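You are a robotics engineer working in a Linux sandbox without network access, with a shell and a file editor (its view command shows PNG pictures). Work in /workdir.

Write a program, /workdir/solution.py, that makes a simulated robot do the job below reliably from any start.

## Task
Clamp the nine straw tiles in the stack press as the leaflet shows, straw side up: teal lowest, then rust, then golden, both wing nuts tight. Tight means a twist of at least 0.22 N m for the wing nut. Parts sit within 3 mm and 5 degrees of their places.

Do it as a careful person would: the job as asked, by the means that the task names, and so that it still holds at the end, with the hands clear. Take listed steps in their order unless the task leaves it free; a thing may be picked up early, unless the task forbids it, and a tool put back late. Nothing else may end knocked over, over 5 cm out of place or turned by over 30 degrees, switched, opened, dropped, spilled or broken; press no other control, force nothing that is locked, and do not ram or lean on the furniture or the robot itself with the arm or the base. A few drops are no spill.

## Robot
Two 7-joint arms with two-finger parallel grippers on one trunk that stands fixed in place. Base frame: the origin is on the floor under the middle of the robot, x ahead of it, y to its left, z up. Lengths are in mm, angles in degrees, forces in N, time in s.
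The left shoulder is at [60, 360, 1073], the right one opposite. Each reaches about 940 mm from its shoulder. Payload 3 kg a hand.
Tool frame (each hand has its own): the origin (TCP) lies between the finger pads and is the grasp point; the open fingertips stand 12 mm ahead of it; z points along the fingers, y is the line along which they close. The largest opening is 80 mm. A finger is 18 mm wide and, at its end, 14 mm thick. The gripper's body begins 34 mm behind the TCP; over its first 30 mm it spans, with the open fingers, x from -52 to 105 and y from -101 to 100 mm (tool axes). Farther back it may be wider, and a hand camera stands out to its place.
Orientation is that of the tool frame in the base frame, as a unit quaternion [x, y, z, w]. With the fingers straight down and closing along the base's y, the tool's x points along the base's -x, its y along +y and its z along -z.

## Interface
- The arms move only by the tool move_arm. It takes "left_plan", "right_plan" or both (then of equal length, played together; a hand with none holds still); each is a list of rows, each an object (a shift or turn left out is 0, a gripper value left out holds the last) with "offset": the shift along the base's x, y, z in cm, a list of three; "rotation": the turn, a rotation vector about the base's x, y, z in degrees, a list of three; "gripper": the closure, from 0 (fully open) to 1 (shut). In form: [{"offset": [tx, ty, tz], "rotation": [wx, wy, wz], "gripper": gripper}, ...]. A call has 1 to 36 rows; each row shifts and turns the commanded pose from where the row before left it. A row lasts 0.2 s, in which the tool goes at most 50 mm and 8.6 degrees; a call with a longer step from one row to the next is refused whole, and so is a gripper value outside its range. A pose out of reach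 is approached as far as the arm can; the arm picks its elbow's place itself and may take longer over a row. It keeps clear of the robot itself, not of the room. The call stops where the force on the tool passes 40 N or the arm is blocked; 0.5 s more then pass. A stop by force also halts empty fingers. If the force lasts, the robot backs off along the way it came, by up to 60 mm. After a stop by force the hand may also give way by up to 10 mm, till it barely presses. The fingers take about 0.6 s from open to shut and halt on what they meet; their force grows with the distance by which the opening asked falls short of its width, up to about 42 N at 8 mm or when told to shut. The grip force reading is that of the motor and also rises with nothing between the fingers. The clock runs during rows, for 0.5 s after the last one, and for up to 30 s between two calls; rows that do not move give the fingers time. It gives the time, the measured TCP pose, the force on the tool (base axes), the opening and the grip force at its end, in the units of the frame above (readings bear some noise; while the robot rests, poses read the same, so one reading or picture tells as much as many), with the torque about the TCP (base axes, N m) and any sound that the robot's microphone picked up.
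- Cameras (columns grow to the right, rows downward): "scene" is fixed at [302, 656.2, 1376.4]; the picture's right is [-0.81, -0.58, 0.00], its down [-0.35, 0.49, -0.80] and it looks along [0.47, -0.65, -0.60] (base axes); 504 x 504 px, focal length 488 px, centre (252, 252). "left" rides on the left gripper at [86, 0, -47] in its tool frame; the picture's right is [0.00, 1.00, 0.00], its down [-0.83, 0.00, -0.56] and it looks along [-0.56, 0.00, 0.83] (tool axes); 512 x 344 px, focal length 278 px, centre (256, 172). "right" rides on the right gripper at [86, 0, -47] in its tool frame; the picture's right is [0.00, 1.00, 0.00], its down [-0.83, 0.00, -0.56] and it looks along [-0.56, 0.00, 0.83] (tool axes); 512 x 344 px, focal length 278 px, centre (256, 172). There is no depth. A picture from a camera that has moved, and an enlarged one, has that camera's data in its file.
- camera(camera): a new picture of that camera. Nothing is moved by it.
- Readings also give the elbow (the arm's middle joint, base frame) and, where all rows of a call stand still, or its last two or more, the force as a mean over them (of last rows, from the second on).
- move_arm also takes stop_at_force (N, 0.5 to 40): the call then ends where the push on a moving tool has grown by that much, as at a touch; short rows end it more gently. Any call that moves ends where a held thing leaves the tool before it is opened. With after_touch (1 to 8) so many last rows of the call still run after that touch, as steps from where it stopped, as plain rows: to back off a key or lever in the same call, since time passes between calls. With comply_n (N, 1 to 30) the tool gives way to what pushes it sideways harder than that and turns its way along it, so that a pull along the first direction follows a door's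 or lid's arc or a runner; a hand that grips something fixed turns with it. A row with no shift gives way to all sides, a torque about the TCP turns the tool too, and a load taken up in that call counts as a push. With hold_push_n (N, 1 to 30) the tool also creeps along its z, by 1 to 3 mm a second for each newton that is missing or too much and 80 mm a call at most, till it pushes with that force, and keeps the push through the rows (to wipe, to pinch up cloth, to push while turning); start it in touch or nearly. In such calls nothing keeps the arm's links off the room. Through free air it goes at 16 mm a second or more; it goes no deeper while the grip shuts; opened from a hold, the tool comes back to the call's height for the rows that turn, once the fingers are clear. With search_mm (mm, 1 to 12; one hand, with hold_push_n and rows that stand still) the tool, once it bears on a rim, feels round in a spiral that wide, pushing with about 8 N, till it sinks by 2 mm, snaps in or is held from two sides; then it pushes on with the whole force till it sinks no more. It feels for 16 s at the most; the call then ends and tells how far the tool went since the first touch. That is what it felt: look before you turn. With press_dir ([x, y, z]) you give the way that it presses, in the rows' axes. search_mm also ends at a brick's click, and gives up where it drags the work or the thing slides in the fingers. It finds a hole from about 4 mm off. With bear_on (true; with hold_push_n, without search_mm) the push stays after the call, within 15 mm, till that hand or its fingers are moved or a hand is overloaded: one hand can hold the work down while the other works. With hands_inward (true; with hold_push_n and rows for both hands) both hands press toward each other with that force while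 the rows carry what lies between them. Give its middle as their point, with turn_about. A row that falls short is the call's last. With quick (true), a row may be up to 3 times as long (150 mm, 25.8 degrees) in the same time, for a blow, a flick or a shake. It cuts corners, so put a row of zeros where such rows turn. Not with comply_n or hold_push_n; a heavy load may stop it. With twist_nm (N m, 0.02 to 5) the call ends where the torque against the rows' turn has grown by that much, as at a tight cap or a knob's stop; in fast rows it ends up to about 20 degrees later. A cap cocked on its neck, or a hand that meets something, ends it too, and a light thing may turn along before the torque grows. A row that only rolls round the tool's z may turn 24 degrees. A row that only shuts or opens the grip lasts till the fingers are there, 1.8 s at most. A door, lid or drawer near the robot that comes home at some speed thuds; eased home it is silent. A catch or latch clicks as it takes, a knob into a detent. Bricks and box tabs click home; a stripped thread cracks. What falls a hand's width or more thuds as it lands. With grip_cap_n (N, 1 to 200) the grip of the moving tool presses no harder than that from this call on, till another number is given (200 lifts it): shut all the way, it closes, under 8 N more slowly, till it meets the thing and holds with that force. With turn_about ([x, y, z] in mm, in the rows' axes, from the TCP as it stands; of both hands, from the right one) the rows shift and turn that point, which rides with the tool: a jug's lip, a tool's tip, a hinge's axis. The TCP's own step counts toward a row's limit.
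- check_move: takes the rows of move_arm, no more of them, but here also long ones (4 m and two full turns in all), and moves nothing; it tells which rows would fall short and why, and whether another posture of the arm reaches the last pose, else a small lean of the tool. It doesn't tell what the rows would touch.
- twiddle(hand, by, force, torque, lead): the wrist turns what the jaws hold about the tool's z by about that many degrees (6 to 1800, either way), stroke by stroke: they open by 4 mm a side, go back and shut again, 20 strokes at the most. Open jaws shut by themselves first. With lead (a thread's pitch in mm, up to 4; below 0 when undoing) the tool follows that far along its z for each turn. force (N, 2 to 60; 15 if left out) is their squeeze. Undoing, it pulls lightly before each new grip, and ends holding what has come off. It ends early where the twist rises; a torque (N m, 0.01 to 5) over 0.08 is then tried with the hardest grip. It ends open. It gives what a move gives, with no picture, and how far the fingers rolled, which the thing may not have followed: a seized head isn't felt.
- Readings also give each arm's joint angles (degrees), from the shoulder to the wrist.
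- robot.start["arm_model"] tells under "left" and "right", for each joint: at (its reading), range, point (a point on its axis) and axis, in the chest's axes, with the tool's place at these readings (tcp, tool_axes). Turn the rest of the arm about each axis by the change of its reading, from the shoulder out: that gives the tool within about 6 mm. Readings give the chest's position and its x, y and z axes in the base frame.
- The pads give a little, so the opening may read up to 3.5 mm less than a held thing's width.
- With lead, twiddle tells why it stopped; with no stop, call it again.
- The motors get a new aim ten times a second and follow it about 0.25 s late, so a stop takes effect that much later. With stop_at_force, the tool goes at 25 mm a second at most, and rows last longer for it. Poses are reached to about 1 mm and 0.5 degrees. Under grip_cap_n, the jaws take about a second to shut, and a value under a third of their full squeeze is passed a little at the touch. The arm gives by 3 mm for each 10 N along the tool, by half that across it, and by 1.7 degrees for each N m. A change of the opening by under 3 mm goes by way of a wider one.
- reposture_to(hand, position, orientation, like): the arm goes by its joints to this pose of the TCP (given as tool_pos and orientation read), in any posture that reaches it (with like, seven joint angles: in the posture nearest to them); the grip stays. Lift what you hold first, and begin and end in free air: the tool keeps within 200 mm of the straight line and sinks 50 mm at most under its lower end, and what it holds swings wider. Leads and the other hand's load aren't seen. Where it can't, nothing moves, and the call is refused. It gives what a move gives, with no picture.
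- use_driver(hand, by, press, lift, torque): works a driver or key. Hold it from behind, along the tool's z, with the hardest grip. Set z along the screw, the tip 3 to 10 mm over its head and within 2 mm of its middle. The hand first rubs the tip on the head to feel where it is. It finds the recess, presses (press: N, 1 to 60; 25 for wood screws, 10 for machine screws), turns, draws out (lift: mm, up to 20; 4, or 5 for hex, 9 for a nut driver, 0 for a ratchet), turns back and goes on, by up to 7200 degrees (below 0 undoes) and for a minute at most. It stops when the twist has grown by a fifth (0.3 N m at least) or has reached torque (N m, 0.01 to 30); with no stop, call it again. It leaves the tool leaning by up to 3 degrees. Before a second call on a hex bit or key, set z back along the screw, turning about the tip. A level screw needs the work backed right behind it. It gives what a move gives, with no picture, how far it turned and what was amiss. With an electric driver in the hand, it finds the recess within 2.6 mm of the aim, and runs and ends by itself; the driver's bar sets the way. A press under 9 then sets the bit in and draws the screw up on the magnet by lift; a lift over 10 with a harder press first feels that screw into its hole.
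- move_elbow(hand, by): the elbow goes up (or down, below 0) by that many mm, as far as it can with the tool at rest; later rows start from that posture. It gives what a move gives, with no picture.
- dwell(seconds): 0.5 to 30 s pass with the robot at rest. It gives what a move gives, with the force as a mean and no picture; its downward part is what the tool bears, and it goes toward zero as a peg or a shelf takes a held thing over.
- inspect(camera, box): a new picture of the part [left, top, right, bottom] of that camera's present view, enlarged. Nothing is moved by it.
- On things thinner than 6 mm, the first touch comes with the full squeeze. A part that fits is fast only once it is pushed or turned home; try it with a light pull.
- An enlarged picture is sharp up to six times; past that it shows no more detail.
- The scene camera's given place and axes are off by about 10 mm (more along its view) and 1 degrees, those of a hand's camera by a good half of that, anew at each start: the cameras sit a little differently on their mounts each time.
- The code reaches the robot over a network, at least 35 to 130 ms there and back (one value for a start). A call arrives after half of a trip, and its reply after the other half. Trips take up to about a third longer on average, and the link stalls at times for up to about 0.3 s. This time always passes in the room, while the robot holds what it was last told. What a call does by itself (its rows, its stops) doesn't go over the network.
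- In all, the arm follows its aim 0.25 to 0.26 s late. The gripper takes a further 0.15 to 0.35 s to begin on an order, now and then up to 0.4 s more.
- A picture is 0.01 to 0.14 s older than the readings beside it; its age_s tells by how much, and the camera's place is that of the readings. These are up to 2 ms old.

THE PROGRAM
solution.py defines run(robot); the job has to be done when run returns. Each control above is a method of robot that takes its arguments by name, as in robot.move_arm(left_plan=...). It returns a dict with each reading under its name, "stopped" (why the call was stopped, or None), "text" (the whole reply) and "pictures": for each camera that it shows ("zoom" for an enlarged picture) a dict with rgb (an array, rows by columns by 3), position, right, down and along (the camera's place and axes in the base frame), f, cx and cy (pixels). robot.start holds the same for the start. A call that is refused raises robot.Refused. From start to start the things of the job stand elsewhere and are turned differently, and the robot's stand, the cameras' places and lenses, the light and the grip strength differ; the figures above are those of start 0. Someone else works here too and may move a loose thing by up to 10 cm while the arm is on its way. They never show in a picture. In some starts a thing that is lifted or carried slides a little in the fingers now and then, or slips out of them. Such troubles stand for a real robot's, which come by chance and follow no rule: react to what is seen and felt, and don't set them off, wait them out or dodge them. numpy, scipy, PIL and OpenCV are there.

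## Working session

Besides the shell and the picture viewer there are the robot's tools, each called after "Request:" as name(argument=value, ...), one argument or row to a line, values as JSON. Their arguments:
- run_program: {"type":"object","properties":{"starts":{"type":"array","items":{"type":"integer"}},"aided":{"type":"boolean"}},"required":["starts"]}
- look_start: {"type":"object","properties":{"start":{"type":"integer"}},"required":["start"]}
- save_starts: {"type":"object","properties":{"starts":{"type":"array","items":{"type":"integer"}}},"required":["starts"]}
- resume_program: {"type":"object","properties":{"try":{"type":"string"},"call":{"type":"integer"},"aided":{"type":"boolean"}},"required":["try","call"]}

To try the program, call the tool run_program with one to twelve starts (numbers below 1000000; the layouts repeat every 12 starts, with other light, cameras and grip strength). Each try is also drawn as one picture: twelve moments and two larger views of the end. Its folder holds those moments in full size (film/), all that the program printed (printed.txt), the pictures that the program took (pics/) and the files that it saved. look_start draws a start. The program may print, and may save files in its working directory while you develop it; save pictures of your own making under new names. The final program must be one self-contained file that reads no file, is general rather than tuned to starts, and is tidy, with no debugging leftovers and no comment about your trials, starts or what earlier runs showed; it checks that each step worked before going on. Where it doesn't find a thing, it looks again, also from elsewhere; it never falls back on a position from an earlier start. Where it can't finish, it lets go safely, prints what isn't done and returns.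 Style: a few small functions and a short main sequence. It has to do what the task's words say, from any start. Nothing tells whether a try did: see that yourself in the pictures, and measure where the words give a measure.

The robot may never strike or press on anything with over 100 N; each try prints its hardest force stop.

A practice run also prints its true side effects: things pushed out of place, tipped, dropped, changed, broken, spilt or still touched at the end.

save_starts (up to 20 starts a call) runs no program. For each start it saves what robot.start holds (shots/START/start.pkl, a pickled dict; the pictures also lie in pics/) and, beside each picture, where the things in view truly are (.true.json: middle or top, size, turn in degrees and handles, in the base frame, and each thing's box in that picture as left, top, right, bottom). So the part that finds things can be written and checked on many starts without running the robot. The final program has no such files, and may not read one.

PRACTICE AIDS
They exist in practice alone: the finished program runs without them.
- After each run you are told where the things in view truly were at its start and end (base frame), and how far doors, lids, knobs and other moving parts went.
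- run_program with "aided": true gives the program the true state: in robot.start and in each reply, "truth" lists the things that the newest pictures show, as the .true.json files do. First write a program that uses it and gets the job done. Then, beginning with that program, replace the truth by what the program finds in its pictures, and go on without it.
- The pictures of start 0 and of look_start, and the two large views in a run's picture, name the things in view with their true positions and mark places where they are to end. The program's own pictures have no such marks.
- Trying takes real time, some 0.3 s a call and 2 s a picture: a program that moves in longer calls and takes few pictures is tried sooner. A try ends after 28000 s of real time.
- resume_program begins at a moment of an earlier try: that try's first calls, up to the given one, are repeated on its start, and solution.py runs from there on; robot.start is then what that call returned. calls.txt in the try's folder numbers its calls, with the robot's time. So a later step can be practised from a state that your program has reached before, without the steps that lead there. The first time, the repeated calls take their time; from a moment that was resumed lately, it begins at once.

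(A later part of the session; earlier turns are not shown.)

```bash
cd /workdir && wc -l src/* dev/* && cat src/10_geometry.py src/20_view.py
```

```text
   71 src/10_geometry.py
   72 src/20_view.py
  113 src/30_edges.py
   89 src/40_parts.py
  118 src/45_detect.py
  127 src/50_hand.py
   86 src/60_plan.py
  224 src/70_actions.py
    2 dev/build.sh
   13 dev/draw.py
   20 dev/e1.py
   20 dev/e2.py
   31 dev/e3.py
   17 dev/e4.py
   41 dev/e5.py
   23 dev/e6.py
   16 dev/e7.py
   34 dev/exp_lib.py
   39 dev/hooks.py
 1156 total
"""Loads the stack press: teal tiles, caul, rust tiles, caul, golden tiles, bar, washers, wing nuts."""
from collections import namedtuple
from copy import copy
from itertools import islice, product

import cv2
import numpy as np
from numpy.linalg import inv, norm
from scipy.ndimage import gaussian_filter1d
from scipy.optimize import least_squares
from scipy.spatial.transform import Rotation


class Trouble(Exception):
    """A step did not work."""


# ---------------------------------------------------------------- geometry

def pose(x=0.0, y=0.0, z=0.0, rx=0.0, ry=0.0, rz=0.0):
    """A 4 x 4 pose from a shift (mm) and a rotation vector (degrees)."""
    m = np.eye(4)
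    m[:3, :3] = Rotation.from_rotvec([rx, ry, rz], degrees=True).as_matrix()
    m[:3, 3] = x, y, z
    return m


def hand_pose(x, y, z, yaw=0.0, lean=0.0, roll=0.0):
    """Fingers down; at yaw 0 the camera is on the robot's side, and lean tips the hand that way."""
    return pose(x, y, z, rz=yaw) @ pose(ry=180 - lean) @ pose(rx=roll)


def apply(m, points):
    return np.asarray(points, float) @ m[:3, :3].T + m[:3, 3]


def turn_of(m):
    return Rotation.from_matrix(m[:3, :3]).as_rotvec(degrees=True)


def yaw_of(m):
    return np.degrees(np.arctan2(m[1, 0], m[0, 0]))


def tilt_of(m):
    return np.degrees(np.arccos(np.clip(m[2, 2], -1, 1)))


def gap(a, b):
    """Distance (mm) and angle (degrees) between two poses."""
    return norm(a[:3, 3] - b[:3, 3]), norm(turn_of(inv(a) @ b))


def level_grid(x_range, y_range, z, step):
    x, y = np.meshgrid(np.arange(*x_range, step), np.arange(*y_range, step))
    return np.dstack([x, y, np.full(x.shape, z)]).astype(float)


def hidden(eye, points, frame, box):
    """Which points are hidden from the eye by a box (two corners, in the given frame)."""
    eye, points = apply(inv(frame), eye), apply(inv(frame), points)
    hits = (np.array(box)[:, None] - eye) / (points.reshape(-1, 3) - eye + 1e-9)
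    enter, leave = hits.min(0).max(-1), hits.max(0).min(-1)
    return ((enter < leave) & (enter < 1) & (leave > 0)).reshape(points.shape[:-1])


def distance_to(boxes, points):
    """The least distance between some boxes (two corners each) and some points."""
    boxes = np.array(boxes, float)
    beyond = np.maximum(np.maximum(boxes[:, :1] - points, points - boxes[:, 1:]), 0)
    return np.sqrt((beyond ** 2).sum(-1).min(initial=1e6))


# ---------------------------------------------------------------- pictures

class View:
    """A hand camera's picture, with the camera's pose and the boxes (frame, corners) that block its sight."""

    def __init__(self, picture, mount_error, blockers):
        self.rgb, self.f = picture["rgb"], picture["f"]
        self.shades = np.log(self.rgb.astype(np.float32) + 40)
        self.centre = np.array([picture["cx"], picture["cy"]]) - 0.5
        self.stated = np.eye(4)
        axes = np.column_stack([picture["right"], picture["down"], picture["along"]])
        self.stated[:3, :3] = Rotation.from_matrix(axes).as_matrix()
        self.stated[:3, 3] = picture["position"]
        self.camera = self.stated @ mount_error
        self.blockers = blockers

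    def project(self, points):
        q = apply(inv(self.camera), points)
        return q[..., :2] / np.maximum(q[..., 2:], 1.0) * self.f + self.centre

    def shows(self, points, margin=3):
        """Which points lie in the picture and are not behind a blocker."""
        uv = self.project(points)
        seen = ((uv > margin) & (uv < np.array(self.rgb.shape[1::-1]) - 1 - margin)).all(-1)
        for frame, box in self.blockers:
            seen[seen] = ~hidden(self.camera[:3, 3], points[seen], frame, box)
        return seen

    def past(self, things):
        """The same view, with these things in the way too."""
        view = copy(self)
        view.blockers = self.blockers + [(thing.at, box) for thing in things for box in thing.kind.boxes]
        return view

    def from_above(self, grid):
        """The picture's colours at a grid of places, and where these can be seen."""
        uv = self.project(grid).astype(np.float32)
        return cv2.remap(self.rgb, uv[..., 0], uv[..., 1], cv2.INTER_CUBIC), self.shows(grid)


def find_mount_error(views, table_z):
    """The camera's offset on its mount: the one with which rays to the same features meet."""
    step = 0.6
    grid = level_grid((560, 1000), (-300, 300), table_z + 15, step)
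    sift, found = cv2.SIFT_create(contrastThreshold=0.015), []
    for view in views:
        colours, seen = view.from_above(grid)
        seen = cv2.erode(seen.astype(np.uint8), np.ones((15, 15), np.uint8))
        keys, codes = sift.detectAndCompute(cv2.cvtColor(colours, cv2.COLOR_RGB2GRAY), seen)
        found.append((grid[0, 0] + [[(k.pt[0] - 0.25) * step, (k.pt[1] - 0.25) * step, 0] for k in keys], codes))
    pairs = []
    for i in range(len(views)):
        for j in range(i):
            for best, second in cv2.BFMatcher().knnMatch(found[i][1], found[j][1], k=2):
                a, b = found[i][0][best.queryIdx], found[j][0][best.trainIdx]
                if best.distance < 0.75 * second.distance and norm(a - b) < 40:
                    pairs.append([(i, *apply(inv(views[i].camera), a)), (j, *apply(inv(views[j].camera), b))])
    pairs = np.array(pairs)
    stated = np.array([view.stated for view in views])[pairs[..., 0].astype(int)]

    def misses(error):
        cameras = stated @ pose(*error)
        rays = np.einsum("nkij,nkj->nki", cameras[..., :3, :3], pairs[..., 1:])
        across = np.cross(rays[:, 0], rays[:, 1])
        return ((cameras[:, 0, :3, 3] - cameras[:, 1, :3, 3]) * across).sum(1) / norm(across, axis=1)

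    error = np.zeros(6)
    for scale in (2.0, 0.5, 0.2):
        error = least_squares(misses, error, loss="cauchy", f_scale=scale).x
    return pose(*error), int((abs(misses(error)) < 0.3).sum())
```

```bash
cd /workdir && cat src/30_edges.py src/40_parts.py
```

```text
# ---------------------------------------------------------------- fitting outlines
# An outline is an array of edge samples: point, direction and the normals of the two faces that meet there.

def prism(corners, low, high, spacing=3.0, rims=(0, 1), uprights=True):
    """Edges of an upright prism over counter-clockwise corners; rims: 0 is the lower one, 1 the upper."""
    corners, rows = np.array(corners, float), []
    sides = np.roll(corners, -1, 0) - corners
    normals = sides[:, ::-1] * [1, -1] / norm(sides, axis=1, keepdims=True)
    for k, (start, side, normal) in enumerate(zip(corners, sides, normals)):
        count = max(1, round(norm(side) / spacing))
        for place in start + np.outer((np.arange(count) + 0.5) / count, side):
            rows += [[(*place, (low, high)[rim]), (*side / norm(side), 0), (*normal, 0), (0, 0, 2 * rim - 1)]
                     for rim in rims]
        if uprights:
            rows += [[(*start, z), (0, 0, 1), (*normal, 0), (*normals[k - 1], 0)]
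                     for z in np.arange(low + 2, high - 1, spacing)]
    return np.array(rows)


def rectangle(length, width, x=0.0):
    return np.array([(-1, -1), (1, -1), (1, 1), (-1, 1)]) * [length / 2, width / 2] + [x, 0]


def circle(diameter, x=0.0, count=24):
    angles = np.arange(count) * 2 * np.pi / count
    return np.column_stack([np.cos(angles), np.sin(angles)]) * diameter / 2 / np.cos(np.pi / count) + [x, 0]


def rim(corners, z, spacing=3.0):
    return prism(corners, z, z, spacing, rims=(1,), uprights=False)


def rounded_block(length, width, height, radius):
    """The level edges of a block, rounded off in facets of 20 degrees."""
    rings = []
    for angle in np.radians(range(-70, 71, 20)):
        inset = 2 * radius * (1 - np.cos(angle))
        ring = rim(rectangle(length - inset, width - inset),
                   (height - radius if angle > 0 else radius) + radius * np.sin(angle))
        ring[:, 3], ring[:, 2] = (ring[:, 2] * np.cos(a) + [0, 0, np.sin(a)] for a in angle + np.radians([-10, 10]))
        rings.append(ring)
    return np.vstack(rings)


def moved(outline, m):
    outline = outline @ m[:3, :3].T
    outline[:, 0] += m[:3, 3]
    return outline


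def edge_profiles(view, outline, at, reach):
    """Edge strength across the visible samples (out to reach, mm), and how a change of pose shifts each."""
    points, directions, face_a, face_b = moved(outline, at).transpose(1, 0, 2)
    sight = view.camera[:3, 3] - points
    facing = np.sort([(sight * face_a).sum(1), (sight * face_b).sum(1)], 0) / norm(sight, axis=1)
    rounded = (face_a * face_b).sum(1) > 0.9
    keep = np.where(rounded, facing.prod(0) < 0, facing[1] > 0.03) & view.shows(points)
    points, across = points[keep], np.cross(sight[keep], directions[keep])
    across /= norm(across, axis=1, keepdims=True)
    local = across @ at[:3, :3]
    shifts = np.hstack([local, np.radians(np.cross(outline[keep, 0], local))])
    if not keep.any():
        return np.zeros((0, STEPS.size)), shifts
    line = points[:, None] + across[:, None] * (reach * STEPS)[:, None]
    colours = 0
    for along in (-0.7, 0, 0.7):
        uv = view.project(line + along * directions[keep][:, None]).astype(np.float32)
        colours += cv2.remap(view.shades, uv[..., 0], uv[..., 1], cv2.INTER_LINEAR, borderMode=cv2.BORDER_REPLICATE)
    pixel = np.median(norm(sight[keep], axis=1)) / view.f
    blur = max(0.6, 0.6 * pixel / (reach * (STEPS[1] - STEPS[0])))
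    strength = norm(gaussian_filter1d(colours / 3, blur, axis=1, order=1, mode="nearest"), axis=2) * blur
    return strength / (strength.max(1, keepdims=True) + 0.02), shifts


STEPS = np.linspace(-1, 1, 41)


def fit(outline, guess, views, spread, reach):
    """Move the outline from its guess onto the pictures' edges.

    spread: how far off the guess may be, per axis of the part (mm, degrees); reach: the same for an edge (mm).
    Gives the pose and the share of samples that lie on an edge."""
    spread, change, share = np.array(spread, float), np.zeros(6), 0.0
    pixel = min(norm(view.camera[:3, 3] - guess[:3, 3]) / view.f for view in views)
    finest = max(1.2, 3 * pixel)
    trials = np.random.default_rng(0).uniform(-1, 1, (2500, 6)) * spread
    for stage, span in enumerate([reach, max(finest, reach / 2), max(finest, reach / 4), finest, finest]):
        found = [edge_profiles(view, outline, guess @ pose(*change), span) for view in views]
        strength, shifts = (np.vstack(part) for part in zip(*found))
        if len(shifts) < 10:
            return guess, 0.0
        step, rows = np.zeros(6), np.arange(len(shifts))
        if stage < 2:
            tried = trials / 3 ** stage
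            wide = np.pad(gaussian_filter1d(strength, 1.5, axis=1), ((0, 0), (1, 1)))
            cells = np.clip(np.rint(tried @ shifts.T / span * 20) + 21, 0, 42).astype(int)
            step = tried[wide[rows, cells].sum(1).argmax()]
        window = np.exp(-0.5 * ((STEPS - (shifts @ step)[:, None] / span) / (0.25 if stage < 2 else 0.5)) ** 2)
        peak = (strength * window)[:, 1:-1].argmax(1) + 1
        before, top, after = (strength[rows, peak + k] for k in (-1, 0, 1))
        nudge = np.clip((after - before) / np.maximum(2 * (2 * top - before - after), 1e-6), -1.5, 1.5)
        offsets = (STEPS[peak] + nudge / 20) * span
        for _ in range(6):
            misses = (offsets - shifts @ step) / (span / 6)
            weights = top ** 2 / (1 + misses ** 2) / (span / 3) ** 2
            prior = 1 / spread ** 2
            step = np.linalg.solve(shifts.T * weights @ shifts + np.diag(prior),
                                   shifts.T * weights @ offsets - prior * change)
        change = change + step
        share = np.mean((abs(misses) < 2) & (top > 0.4))
    return guess @ pose(*change), share


# ---------------------------------------------------------------- the parts
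# Each part's origin is the middle of its underside, with x along its length.

TABLE, STUDS, STUD_TIP, POCKETS, BEAD, PITCH = 740, (110, -110), 109, (60, 0, -60), 2, 1.25


Grip = namedtuple("Grip", "cost tool span")  # tool: the tool's pose in the part's frame; span: between the fingers


def grips(span, tip_gap, offsets=(0,), leans=(0,), yaw=0):
    """Grips with the fingertips tip_gap above the part's underside, at these offsets along it."""
    return [Grip(abs(lean) / 5 + abs(offset - np.mean(offsets)) / 5 + yaw / 10,
                 hand_pose(offset, 0, tip_gap + 9 * abs(np.sin(np.radians(lean))), yaw, lean) @ pose(z=-12), span)
            for offset, lean in product(offsets, leans)]


class Kind:
    """size: length, width, height; turns: its symmetry about z; tints: see TINTS."""

    def __init__(self, name, size, outline, tints, turns, grips=(), footprint=None):
        self.name, self.size, self.outline = name, np.array(size), outline
        self.tints, self.turns, self.grips = tints, turns, grips
        self.footprint = rectangle(*size[:2]) if footprint is None else np.array(footprint)
        self.boxes = [np.array([(-0.5, -0.5, 0), (0.5, 0.5, 1)]) * size]
        shares = np.linspace(0, 1, int(size[1] / 8) + 2)
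        border = rim(self.footprint, size[2], 4)[:, 0]
        self.surface = np.vstack([border * [1, share, 1] for share in shares])


class Thing:
    def __init__(self, kind, at):
        self.kind, self.at = kind, at

    def corners(self):
        return apply(self.at, np.pad(self.kind.footprint, ((0, 0), (0, 1))))

    def covers(self, points, margin):
        return (abs(apply(inv(self.at), points)[..., :2]) < self.kind.size[:2] / 2 + margin).all(-1)


def beads(z):
    return np.vstack([rim(rectangle(179, 56), z + BEAD)]
                     + [rim(rectangle(49.6, 49.6, x)[::-1], z + BEAD) for x in POCKETS])


def plank(height):
    return np.vstack([prism(rectangle(254, 56), 0, height)]
                     + [rim(circle(9.7, x)[::-1], height) for x in STUDS])


def caul():
    edges = plank(12)
    return np.vstack([edges[(abs(edges[:, 0, 0]) > 90) | (edges[:, 0, 2] < 12)], beads(12)])


def ring(diameter, bore, height):
    return np.vstack([prism(circle(diameter, count=36), 0, height), rim(circle(bore)[::-1], height)])


def wings():
    wing = prism([(8.5, 3), (17.5, 6), (20.8, 17.5), (18.8, 21.5), (13, 21.5), (6, 10.5)], -2.2, 2.2, 1.5)
    wing = wing[(wing[:, 0, 0] > 9) & (abs(wing[:, 1, 2]) < 0.5)]
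    return np.vstack([moved(wing, pose(rz=turn) @ pose(rx=90)) for turn in (0, 180)])


def tile(name, *tints):
    return Kind(name, (48, 48, 10), prism(rectangle(48, 48), 0, 10, spacing=2), (*tints, "glare"), 4,
                grips(48, 3.5, range(-15, 16, 5), range(-35, 26, 5)))


PLANK_GRIPS = grips(56, 2, range(-80, -39, 10), range(-30, 21, 10))
BASE = Kind("base", (270, 90, 22), np.vstack([beads(22), rounded_block(270, 90, 22, 3)]
            + [prism(circle(8, x), 80, STUD_TIP - 2, rims=()) for x in STUDS]), ("grey", "brass"), 2)
BASE.boxes += [np.array([(x - 4, -4, 22), (x + 4, 4, STUD_TIP)]) for x in STUDS]
BASE.surface = np.vstack([BASE.surface] + [np.c_[circle(8, x, 8), [z] * 8]
                                           for x in STUDS for z in range(STUD_TIP, 20, -5)])
CAUL = Kind("caul", (254, 56, 12), caul(), ("straw", "brass"), 2, PLANK_GRIPS)
for board in (BASE, CAUL):
    board.boxes.append(np.array([(-90, -28, 0), (90, 28, board.size[2] + BEAD)]))
BAR = Kind("pressure bar", (254, 56, 18), plank(18), ("walnut", "rust"), 2, PLANK_GRIPS)
TEAL, RUST = tile("teal tile", "teal"), tile("rust tile", "rust", "walnut")
GOLDEN = tile("golden tile", "straw", "brass")
NUT = Kind("wing nut", (42, 17.6, 22), np.vstack([ring(17.6, 8.4, 10), wings()]), ("brass", "straw", "glare"), 2,
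           grips(17.6, 3) + grips(42, 8, yaw=90), [(-21, -3), (0, -10), (21, -3), (21, 3), (0, 10), (-21, 3)])
WASHER = Kind("washer", (24, 24, 8), ring(24, 9.3, 8), ("grey", "glare"), 12, grips(24, 1.5), circle(24))
PLANKS, TILES = (CAUL, BAR), (TEAL, RUST, GOLDEN)
LOOSE = (*PLANKS, *TILES, NUT, WASHER)
```

```bash
cd /workdir && cat src/50_hand.py src/60_plan.py
```

```text
# ---------------------------------------------------------------- the hands

# The gripper behind its fingers, as boxes in the tool frame: body (two), lug, camera (two), its mount, wrist.
GRIPPER = [[(-24, -104, -50), (23, 104, -31)], [(-33, -104, -110), (33, 104, -50)],
           [(-55, -21, -110), (-24, 21, -40)], [(68, -17, -71), (109, 17, -53)], [(81, -17, -71), (103, 17, -44)],
           [(23, -25, -110), (109, 25, -71)], [(-60, -60, -260), (60, 60, -100)]]


def fingers(width):
    """Boxes round both fingers: their ends and their thicker roots."""
    right = np.array([[(-9, width / 2, -12), (9, width / 2 + 14, 12)],
                      [(-11, width / 2, -34), (11, width / 2 + 26, -12)]])
    return [*right, *np.sort(right * [1, -1, 1], axis=1)]


def clearance(at, boxes, points):
    """How far boxes that ride with the tool stay from the points, with the tool at this pose."""
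    local = apply(inv(at), points)
    boxes = np.array(boxes, float)
    near = ((local > boxes.min((0, 1)) - 30) & (local < boxes.max((0, 1)) + 30)).all(1)
    return distance_to(boxes, local[near])


class Hand:
    """One arm with its gripper and camera. load is the held part, with its pose in the tool frame."""

    def __init__(self, robot, side):
        self.robot, self.side, self.sign = robot, side, {"left": 1, "right": -1}[side]
        self.shoulder = np.add(robot.start["chest position"], robot.start["arm_model"][side]["point"][0])
        self.mount_error, self.load = np.eye(4), None
        self.note(robot.start)

    def note(self, reply):
        self.at = pose(*reply[f"{self.side}_tool_pos"])
        self.at[:3, :3] = Rotation.from_quat(reply[f"{self.side}_orientation"]).as_matrix()
        self.width = reply[f"{self.side}_width"]
        self.force = np.array(reply.get(f"{self.side}_mean force", reply[f"{self.side}_ft_force"]))
        self.moment = np.array(reply[f"{self.side}_moment"])
        return reply["stopped"]

    def look(self):
        picture = self.robot.camera(camera=self.side)["pictures"][self.side]
        return View(picture, self.mount_error, [(self.at, box + [[-2], [2]]) for box in fingers(self.width + 2)])

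    def middle_yaw(self, at):
        """The yaw at which the last joint is in the middle of its range."""
        x, y, _ = at[:3, 3] - self.shoulder
        return np.degrees(np.arctan2(y, x)) - 45 * self.sign

    def stance(self, at):
        """The arguments of hand_pose for this pose, with the yaw that the wrist can take."""
        yaw, lean, roll = Rotation.from_matrix(at[:3, :3] * [-1, 1, -1]).as_euler("ZYX", degrees=True)
        middle = self.middle_yaw(at)
        return np.array([*at[:3, 3], (yaw - middle + 180) % 360 - 180 + middle, -lean, -roll])

    def spare_reach(self, at):
        """How much further the arm could stretch (mm); below 0 where it or its wrist cannot take the pose."""
        if abs(self.stance(at)[3] - self.middle_yaw(at)) > 150:
            return -1
        x, y, z = apply(inv(at), self.shoulder)
        return 714 - np.hypot(np.hypot(x, y) - 88, z + 207)

    def play(self, rows, **options):
        """Run the rows; gives why they were stopped, if they were."""
        for first in range(0, len(rows), 36):
            stop = self.note(self.robot.move_arm(**{f"{self.side}_plan": rows[first:first + 36]}, **options))
            if stop:
                return stop
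        return None

    def between(self, start, end, step=40):
        a, b = self.stance(start), self.stance(end)
        return np.linspace(a, b, 2 + int(max(norm((b - a)[:3]) / step, norm((b - a)[3:]) / 8)))

    def move(self, end, step=40, **options):
        return self.play(rows_through(self.between(self.at, end, step)), **options)

    def settle(self, end, tolerance=0.6):
        """Go to the pose and trim it, as finely as the joints' steps allow; gives how far off it stays (mm)."""
        for _ in range(6):
            distance, angle = gap(self.at, end)
            if angle > 0.5 or distance > 20:
                stop = self.move(end)
            elif norm((end - self.at)[:3, 3] * [1, 1, 0.6]) > tolerance:
                stop = self.play([{"offset": ((end - self.at)[:3, 3] / 10).tolist()}, {}, {}])
            else:
                break
            if stop:
                break
        return gap(self.at, end)[0]

    def bear_down(self, force, path=(), rest=3):
        """Press down lightly while following a level path (mm, from where the hand is)."""
        steps = np.diff([(0, 0), *path], axis=0) / 10
        rows = [{}] * rest + [{"offset": [x, y, 0]} for x, y in steps.tolist()] + [{}] * 2
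        return self.play(rows, hold_push_n=force, press_dir=[0, 0, -1])

    def travel(self, end, obstacles):
        """Go up as far as is needed to clear the obstacles, across, and down to the pose."""
        line = self.between(self.at, end, 20)
        boxes = GRIPPER + fingers(self.width)
        if self.load:
            corners = apply(self.load.at, list(product(*self.load.kind.boxes[0].T)))
            boxes.append([corners.min(0), corners.max(0)])
        for height in np.arange(TABLE + 50, 1150, 10):
            path = np.column_stack([line[:, :2], np.maximum(line[:, 2], height), line[:, 3:]])
            if all(clearance(hand_pose(*stance), boxes, obstacles) > 15 for stance in path):
                break
        up, down = hand_pose(*path[0]), hand_pose(*path[-1])
        across = self.between(self.at, end)
        across[:, 2] = np.maximum(across[:, 2], height)
        legs = [self.between(self.at, up), across, self.between(down, end, 25)]
        stop = self.play([row for leg in legs if np.ptp(leg, axis=0).max() > 0.01 for row in rows_through(leg)])
        if stop or self.settle(end, 2) > 6:
            raise Trouble(f"the {self.side} hand did not get where it should ({stop})")

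    def set_width(self, width):
        self.play([{"gripper": float(np.clip(1 - width / 80, 0, 1))}] + [{}] * 3)


def rows_through(stances):
    """Rows from stance to stance, and a rest at the end."""
    poses = [hand_pose(*stance) for stance in stances]
    return [{"offset": ((b - a)[:3, 3] / 10).tolist(), "rotation": turn_of(b @ inv(a)).tolist()}
            for a, b in zip(poses, poses[1:])] + [{}] * 2


# ---------------------------------------------------------------- choosing grips

OPEN_BY = 10
Way = namedtuple("Way", "cost at")  # at: the one of the part's like poses to which the grip is fitted
Carry = namedtuple("Carry", "cost hand grip thing start end")


def best_way(hand, kind, grip, at, obstacles, tilts):
    """The cheapest way for the hand to hold a part at this place, if there is any."""
    boxes, ways = GRIPPER + fingers(grip.span + OPEN_BY), []
    for turn, tilt in product(np.arange(kind.turns) * 360 / kind.turns, tilts):
        part = at @ pose(rz=turn) @ pose(z=0.5 * kind.size[1] * np.radians(abs(tilt)), rx=tilt)
        tool = part @ grip.tool
        spare = hand.spare_reach(tool)
        room = clearance(tool, boxes, obstacles) if spare >= 0 else 0
        if room > 1.5:
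            twist = abs(hand.stance(tool)[3] - hand.middle_yaw(tool))
            ways.append(Way(40 / min(room, 10) + max(0, 12 - spare) / 2 + 3 * abs(tilt) + twist / 100, part))
    return min(ways, key=lambda way: way.cost, default=None)


def ways_at(hands, kind, at, obstacles, tilts=(0,)):
    """The best way for each hand and each numbered grip that works at this place."""
    obstacles = obstacles[(obstacles[:, 2] > at[2, 3] + 3) & (norm(obstacles[:, :2] - at[:2, 3], axis=1) < 300)]
    ways = {(hand, number): best_way(hand, kind, grip, at, obstacles, tilts)
            for hand in hands if norm(at[:3, 3] - hand.shoulder) < 1050 for number, grip in enumerate(kind.grips)}
    return {key: way for key, way in ways.items() if way}


def cheapest(thing, starts, ends):
    """The cheapest carry with a hand and a grip that work at both ends, if there is any."""
    carries = []
    for (hand, number), start in starts.items():
        if (hand, number) in ends:
            grip, end = thing.kind.grips[number], ends[hand, number]
            carries.append(Carry(grip.cost + start.cost + end.cost, hand, grip, thing, start.at, end.at))
    return min(carries, key=lambda carry: carry.cost, default=None)


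def lies_free(thing, obstacles, margin):
    return not thing.covers(obstacles, margin).any()


def free_spots(bench, thing, near):
    """Poses on the open table in front, square to the press, the nearest first."""
    obstacles, yaw = bench.obstacles(thing), yaw_of(bench.stack[0].at)
    places = level_grid((600, 800), (-420, 421), TABLE, 30).reshape(-1, 3)
    for place in sorted(places, key=lambda place: norm(place - near)):
        if lies_free(Thing(thing.kind, pose(*place, rz=yaw)), obstacles, 25):
            yield pose(*place, rz=yaw)


def plan_carry(bench, hands, thing, ends):
    """A carry straight to the press; else to a spot from where there is one; else None."""
    obstacles = bench.obstacles(thing)
    starts = ways_at(hands, thing.kind, thing.at, obstacles)
    carry = cheapest(thing, starts, ends)
    if starts and not carry:
        for spot in islice(free_spots(bench, thing, thing.at[:3, 3]), 60):
            there = ways_at(hands, thing.kind, spot, obstacles)
            if cheapest(thing, there, ends) and (relay := cheapest(thing, starts, there)):
                return relay._replace(cost=relay.cost + 100)
    return carry


def plan_drag(bench, hands, thing):
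    """For a part that cannot be gripped where it lies: (hand, tool's pose on the part, shift to a better place)."""
    obstacles = bench.obstacles(thing)
    top = apply(thing.at, [0, 0, thing.kind.size[2]])
    hand = min(hands, key=lambda hand: norm(top - hand.shoulder))
    homeward = hand.middle_yaw(thing.at) - 135 * hand.sign
    tools = [hand_pose(*top, homeward, -lean) @ pose(x=-9, z=-12) for lean in range(10, 46, 5)]
    tools = [tool for tool in tools if hand.spare_reach(tool) > 3 and clearance(tool, GRIPPER, obstacles) > 2]
    drags = []
    for length, turn in product(range(20, 151, 10), range(-90, 91, 15)):
        shift = apply(pose(rz=homeward + turn), [length, 0, 0])
        met = np.any([Thing(thing.kind, pose(*part) @ thing.at).covers(obstacles, 3)
                      for part in np.linspace(0.2 * shift, shift, 5)], 0)
        if tools and hand.spare_reach(pose(*shift) @ tools[0]) > 3 and not (obstacles[met, 2] > TABLE + 15).any():
            drags.append((length + abs(turn) / 3 + 200 * met.any(), *shift))
    for _, *shift in sorted(drags)[:80]:
        if ways_at([hand], thing.kind, pose(*0.8 * np.array(shift)) @ thing.at, obstacles):
            return hand, tools[0], shift[:2]
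    raise Trouble(f"the {thing.kind.name} lies where it cannot be gripped")
```

```bash
cd /workdir && cat src/70_actions.py dev/hooks.py dev/e7.py dev/build.sh tmp/common.py tmp/r1.py
```

```text
# ---------------------------------------------------------------- the work

HOVER = 45
STIR = np.array([*circle(2.4, count=8), *circle(3.8, count=8), (0, 0)])


class Fitter:
    """The two hands at work on the bench."""

    def __init__(self, robot):
        self.bench = Bench()
        self.left, self.right = self.hands = Hand(robot, "left"), Hand(robot, "right")

    def park(self, hand):
        home = hand_pose(400, 360 * hand.sign, 960)
        if gap(hand.at, home)[0] > 20:
            hand.travel(home, self.bench.obstacles())

    def go(self, hand, end):
        """Take the hand to this pose, with the other one out of its way."""
        self.park(self.right if hand is self.left else self.left)
        hand.travel(end, self.bench.obstacles())

    def calibrate(self, hand):
        """Find how the hand's camera sits on its mount, from pictures of the press taken from all round."""
        views, s = [], hand.sign
        hand.set_width(80)
        for stance in [(640, 60 * s, 1030), (650, 40 * s, 900, 0, 20), (720, 30 * s, 930, 70 * s, -15),
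                       (710, 70 * s, 930, 0, -10, 15 * s), (740, 90 * s, 910, -90 * s, 10),
                       (760, 90 * s, 920, -130 * s, -20)]:
            self.go(hand, hand_pose(*stance))
            views.append(hand.look())
        hand.mount_error, matches = find_mount_error(views, TABLE)
        for view in views:
            view.camera = view.stated @ hand.mount_error
        bases = detect(views[0], [BASE])[0]
        if matches < 60 or not bases:
            raise Trouble("the press was not found")
        at, _ = fit(BASE.outline, bases[0].at, views, (3, 3, 4, 0.05, 0.05, 1), 5)
        self.bench.stack = [Thing(BASE, pose(*at[:3, 3], rz=yaw_of(at) % 180))]
        self.bench.update(views[0])

    def survey(self, x, y):
        hand = self.left if y > 0 else self.right
        hand.set_width(80)
        self.go(hand, hand_pose(x, y, 1080))
        self.bench.update(hand.look())

    def find(self, kind):
        """The loose parts of a kind; where none is known, they are looked for."""
        side = 1 if kind.size[0] > 100 else -1
        for x, y in [(590, 280 * side), (590, 20 * side), (590, -280 * side), (700, 380 * side), (680, 150 * side)]:
            if not any(thing.kind is kind for thing in self.bench.loose):
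                self.survey(x, y)
        found = [thing for thing in self.bench.loose if thing.kind is kind]
        if not found:
            raise Trouble(f"no {kind.name} was found")
        return found

    def refit(self, view, thing, spread, reach):
        """Where the view shows a thing that is about at its known place, and how well."""
        others = [other for other in self.bench.stack + self.bench.loose if other is not thing]
        return fit(thing.kind.outline, thing.at, [view.past(others)], spread, reach)

    def look_closely(self, hand, thing):
        """Measure a loose part from close by; it counts as loose no longer."""
        thing.at, share = self.refit(hand.look(), thing, (5, 5, 3, 0.1, 0.1, 200 / thing.kind.size[0]), 7)
        self.bench.loose.remove(thing)
        if share < 0.6:
            raise Trouble(f"the {thing.kind.name} is not where it was")

    def drag(self, thing):
        """Draw a part over the table with the fingertips."""
        hand, tool, shift = plan_drag(self.bench, self.hands, thing)
        hand.set_width(10)
        self.go(hand, pose(z=10) @ tool)
        hand.bear_down(8, np.linspace((0, 0), shift, 25), rest=8)
        hand.move(pose(z=HOVER) @ hand.at)
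        self.bench.loose.remove(thing)
        self.survey(590, 280 * hand.sign)

    def take(self, carry):
        hand, grip, thing = carry.hand, carry.grip, carry.thing
        hand.set_width(grip.span + OPEN_BY)
        self.go(hand, pose(z=HOVER) @ carry.start @ grip.tool)
        thing.at = carry.start
        self.look_closely(hand, thing)
        tool = thing.at @ grip.tool
        hand.settle(pose(z=thing.kind.size[2] + 4) @ tool, 1)
        if hand.move(tool, 5, stop_at_force=5):
            raise Trouble("the fingers met something")
        hand.settle(tool, 0.8)
        hand.set_width(0)
        if not -4.5 < hand.width - grip.span < 2:
            raise Trouble(f"the {thing.kind.name} was missed")
        aside = (inv(tool) @ hand.at)[:3, 3]
        hand.load = Thing(thing.kind, inv(grip.tool @ pose(x=aside[0], z=aside[2])))
        hand.move(pose(z=HOVER) @ hand.at, 15)

    def check_load(self, hand, view):
        """See whether the part has slid in the fingers; gives it as a thing in the room."""
        load = hand.load
        expected = hand.at @ load.at
        at, share = fit(load.kind.outline, expected, [view.past(self.bench.stack)], (6, 0.5, 5, 0.3, 5, 0.5), 8)
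        if hand.width < 10 or share < 0.5:
            raise Trouble(f"the {load.kind.name} is lost")
        points = load.kind.outline[:, 0]
        points = points[view.shows(apply(at, points))]
        slide = norm(view.project(apply(at, points)) - view.project(apply(expected, points)), axis=1).mean()
        log('slide', round(slide, 1), vec(inv(expected) @ at), echo=slide > 4)
        if slide > 4 or load.kind in PLANKS:
            load.at = inv(hand.at) @ at
        return Thing(load.kind, hand.at @ load.at)

    def release(self, hand):
        hand.set_width(hand.width + OPEN_BY)
        thing, hand.load = Thing(hand.load.kind, hand.at @ hand.load.at), None
        hand.move(pose(z=HOVER) @ hand.at, 15)
        return thing

    def set_down(self, hand, at):
        self.go(hand, pose(z=8) @ at @ inv(hand.load.at))
        hand.bear_down(2, rest=6)
        thing = self.release(hand)
        self.bench.loose.append(Thing(thing.kind, pose(*thing.at[:2, 3], TABLE, rz=yaw_of(thing.at))))

    def measure(self, view, board):
        """Move a board of the stack, with all that lies on it, to where the view shows it."""
        at, share = self.refit(view, board, (3, 3, 3, 0.05, 0.05, 0.5), 5)
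        if share < 0.4:
            raise Trouble("the press is not where it was")
        change = at @ inv(board.at)
        for thing in self.bench.stack[self.bench.stack.index(board):]:
            thing.at = change @ thing.at

    def lower(self, hand, tool):
        """Bring the held part down into its place; tells whether it went all the way."""
        kind = hand.load.kind
        if kind in TILES:
            hand.bear_down(4, STIR)
            if hand.at[2, 3] > tool[2, 3] + 1.2:
                hand.bear_down(4, 1.6 * STIR)
        else:
            hand.move(pose(z=-2) @ tool, 2.5, stop_at_force=6)
        log('short', kind.name, round(hand.at[2, 3] - tool[2, 3], 1), hand.force, echo=abs(hand.at[2, 3] - tool[2, 3]) > 1.5)
        return hand.at[2, 3] < tool[2, 3] + 2.5

    def put(self, hand, board, place, entry):
        """Set the held part at a place (in the board's frame), aiming at it from the entry height."""
        for _ in range(3):
            self.go(hand, pose(z=max(HOVER, entry + 10)) @ board.at @ place @ inv(hand.load.at))
            view = hand.look()
            held = self.check_load(hand, view)
            if held.kind not in PLANKS:
                self.measure(view.past([held]), board)
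            tool = board.at @ place @ inv(hand.load.at)
            hand.settle(pose(z=entry) @ tool)
            if self.lower(hand, tool):
                return
        raise Trouble(f"the {hand.load.kind.name} does not go down")

    def fetch(self, kind, goal):
        """Work towards a part of this kind; gives the carry to the goal as soon as there is a direct one."""
        tilts = (0, -3, 3, -6, 6) if kind in TILES else (0,)
        ends = ways_at(self.hands, kind, goal, self.bench.obstacles(), tilts)
        costs = {key: way.cost + kind.grips[key[1]].cost for key, way in ends.items()}
        ends = {key: way for key, way in ends.items() if costs[key] < min(costs.values()) + 10}
        for _ in range(4):
            things = self.find(kind)
            carries = filter(None, (plan_carry(self.bench, self.hands, thing, ends) for thing in things))
            carry = min(carries, key=lambda carry: carry.cost, default=None)
            if carry is None:
                log('drag', kind.name, things[0].at[:2, 3], echo=True)
                self.drag(things[0])
            elif carry.cost > 100:
                log('relay', kind.name, carry.hand.stance(carry.start @ carry.grip.tool), carry.end[:2, 3], echo=True)
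                self.take(carry)
                self.set_down(carry.hand, carry.end)
            else:
                log('carry', kind.name, carry.hand.side, round(carry.cost), carry.hand.stance(carry.start @ carry.grip.tool), carry.hand.stance(carry.end @ carry.grip.tool))
                return carry
        raise Trouble(f"no {kind.name} could be brought within reach")

    def add(self, kind, x, z):
        """Put one part on the stack, x along the press and z above the table."""
        base = self.bench.stack[0]
        boards = [thing for thing in self.bench.stack if thing.kind in (BASE, CAUL)]
        board = boards[-1] if kind in TILES else base
        carry = self.fetch(kind, base.at @ pose(x, 0, z))
        hand, entry = carry.hand, BEAD + 3 if kind in TILES else STUD_TIP + 4 - z
        place = pose(z=base.at[2, 3] - board.at[2, 3]) @ inv(base.at) @ carry.end
        place[2, 3] += board.kind.size[2] - (z + base.at[2, 3] - board.at[2, 3]) if kind in TILES else 0
        if kind in PLANKS:
            self.go(hand, pose(z=entry + 10) @ carry.end @ carry.grip.tool)
            self.measure(hand.look(), base)
        self.take(carry)
        self.put(hand, board, place, entry)
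        self.release(hand)
        thing = Thing(kind, board.at @ pose(*place[:2, 3], board.kind.size[2] if kind in TILES else z, rz=yaw_of(place)))
        at, share = self.refit(hand.look(), thing, (3, 3, 0.2 if kind in TILES else 3, 1, 1, 4), 5)
        log('placed', kind.name, vec(inv(thing.at) @ at), round(share, 2), echo=gap(thing.at, at)[0] > 1.8 or tilt_of(at) > 1.3 or share < .7)
        self.bench.stack.append(thing)

    def recover(self):
        """After trouble: free the hands and look at the table anew."""
        for hand in self.hands:
            if hand.at[0, 3] > 500:
                if hand.load and hand.width > 10:
                    self.set_down(hand, next(free_spots(self.bench, hand.load, hand.at[:3, 3])))
                hand.load = None
                hand.set_width(max(hand.width, 30) + OPEN_BY)
                hand.move(pose(z=HOVER) @ hand.at)
                self.survey(590, np.clip(hand.at[1, 3], -280, 280))

    def install(self, kind, x, z):
        for _ in range(5):
            try:
                return self.add(kind, x, z)
            except Trouble as trouble:
                log('TROUBLE', trouble, [h.at[:3, 3] for h in self.hands if h.at[0, 3] > 500], echo=True)
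                self.recover()
        raise Trouble(f"the {kind.name} is not in its place")


# ---- dev hooks
import pickle, time, sys, os
exec(open('/workdir/dev/draw.py').read())
np.set_printoptions(precision=1, suppress=True, linewidth=200)
DEV = dict(n=0, clock=0.0, log=open('dev.txt', 'w', buffering=1))
def log(*a, echo=False):
    print('%6.1f' % DEV['clock'], *a, file=DEV['log'])
    if echo: print('%6.1f' % DEV['clock'], *a)
def caller(skip=('play', 'move', 'settle', 'travel', 'go', 'refit', '_play', '_fit', '<listcomp>', '<genexpr>')):
    f = sys._getframe(2); last = ''
    while f.f_code.co_name in skip: last = f.f_code.co_name; f = f.f_back
    return f.f_code.co_name + '.' + last
_note0, _play0, _fit0 = Hand.note, Hand.play, fit
def _note(self, reply):
    DEV['clock'] = reply.get('clock', DEV['clock']); self.reply = reply
    return _note0(self, reply)
def _play(self, rows, **o):
    stop = _play0(self, rows, **o)
    log(self.side[0], caller(), len(rows), o or '', self.stance(self.at), 'w', self.width, 'F', self.force, 'M', self.moment.round(2).tolist(), (stop or '')[:150])
    return stop
def _fit(outline, guess, views, spread, reach, *a, **k):
    at, share = _fit0(outline, guess, views, spread, reach, *a, **k)
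    who = caller()
    if not who.startswith('detect'):
        DEV['n'] += 1
        log('  fit', DEV['n'], who, 'change', vec(inv(guess) @ at).round(2).tolist(), 'share %.2f' % share, 'at', vec(at))
        cv2.imwrite('fit%03d.jpg' % DEV['n'], draw(views[0], outline, at, sc=2)[..., ::-1], [1, 85])
        pickle.dump((outline, guess, [(v.rgb, v.f, v.centre, v.camera, v.blockers) for v in views], spread, reach, at, share, who), open('fit%03d.pkl' % DEV['n'], 'wb'))
    return at, share
Hand.note, Hand.play, fit = _note, _play, _fit
def save_state(F, name='state.pkl'):
    b = F.bench; T = lambda ts: [(t.kind.name, t.at) for t in ts]
    pickle.dump((T(b.stack), T(b.loose), b.clutter, b.leaflet, [(h.mount_error, T([h.load] if h.load else [])) for h in F.hands]), open(name, 'wb'))
def load_state(F, name):
    K = {k.name: k for k in (BASE,) + LOOSE}; T = lambda ts: [Thing(K[n], a) for n, a in ts]; b = F.bench
    s, l, b.clutter, b.leaflet, hs = pickle.load(open(name, 'rb')); b.stack, b.loose = T(s), T(l)
    for h, (e, ld) in zip(F.hands, hs): h.mount_error = e; h.load = (T(ld) or [None])[0]

def run(robot):
    F = Fitter(robot); b = F.bench
    try:
        for h in F.hands:
            F.calibrate(h); F.survey(590, 280 * h.sign)
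        c = [sum(t.kind is k for t in b.loose) for k in LOOSE]; log(c, echo=c != [2, 1, 3, 3, 3, 2, 2])
        z = 22
        for kind, xs in [(TEAL, POCKETS), (CAUL, [0]), (RUST, POCKETS), (CAUL, [0]), (GOLDEN, POCKETS), (BAR, [0]), (WASHER, STUDS)]:
            for x in xs:
                save_state(F, 'state_%d_%d.pkl' % (z, x)); log('STEP', z, x)
                F.install(kind, x, z)
            z += kind.size[2]
        save_state(F)
    except Trouble as t:
        log('GAVE UP', t, echo=True)
#!/bin/bash
cd /workdir; cat src/[0-9]*.py "$@" > solution.py; python3 -m py_compile solution.py && wc -l solution.py
import glob,pickle,json,sys,time
for f in sorted(glob.glob('/workdir/src/[0-9]*.py')): exec(compile(open(f).read(),f,'exec'))
np.set_printoptions(precision=2,suppress=True,linewidth=170)
def toolof(r,h):
    m=np.eye(4);m[:3,:3]=Rotation.from_quat(r[h+'_orientation']).as_matrix();m[:3,3]=r[h+'_tool_pos'];return m
def mkview(p,tool,width,err): return View(p,err,[(tool,box+[[-2],[2]]) for box in fingers(width+2)])
def load6(i,h,err=np.eye(4),pre='v'):
    return [mkview(p,toolof(r,h),r[h+'_width'],err) for t,hh,r,p in pickle.load(open(f'/workdir/runs/006_start{i}/log.pkl','rb')) if p is not None and hh==h and t.startswith(pre)]
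def truth(i):
    T={}
    for c in ('scene','left','right'):
        for t in json.load(open(f'/workdir/shots/{i}/pics/000_{c}.true.json'))['things']: T[(t['name'],tuple(t['centre']))]=t
    for t in pickle.load(open(f'/workdir/runs/006_start{i}/truth.pkl','rb')): T[(t['name'],tuple(t['centre']))]=t
    return list(T.values())
exec(open('/workdir/dev/draw.py').read())
class FakeRobot:
    def __init__(s,i): s.start=pickle.load(open(f'/workdir/shots/{i}/start.pkl','rb'))
def loadfit(f):
    o,g,vs,sp,re,at,sh,who=pickle.load(open(f,'rb'));views=[]
    for rgb,ff,c,cam,bl in vs:
        v=View.__new__(View);v.rgb,v.f,v.centre,v.camera,v.blockers=rgb,ff,c,cam,bl;v.shades=np.log(rgb.astype(np.float32)+40);views.append(v)
    return o,g,views,sp,re,at,sh,who
def load_bench(f):
    K={k.name:k for k in (BASE,)+LOOSE};T=lambda ts:[Thing(K[n],a) for n,a in ts];b=Bench()
    s,l,b.clutter,b.leaflet,hs=pickle.load(open(f,'rb'));b.stack,b.loose=T(s),T(l);return b
exec(open('/workdir/tmp/common.py').read())
b=load_bench('runs/010_start7/state_22_-60.pkl');r=FakeRobot(7);hands=[Hand(r,'left'),Hand(r,'right')]
for k in (TEAL,BAR):
    if k is BAR: b.loose=[t for t in b.loose if t.kind is not CAUL]
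    t=[t for t in b.loose if t.kind is k][0];t0=time.time()
    h,tool,sh=plan_drag(b,hands,t);print(h.side,h.stance(tool),sh,time.time()-t0, apply(tool,[[9,0,12],[-9,0,12]]))
```

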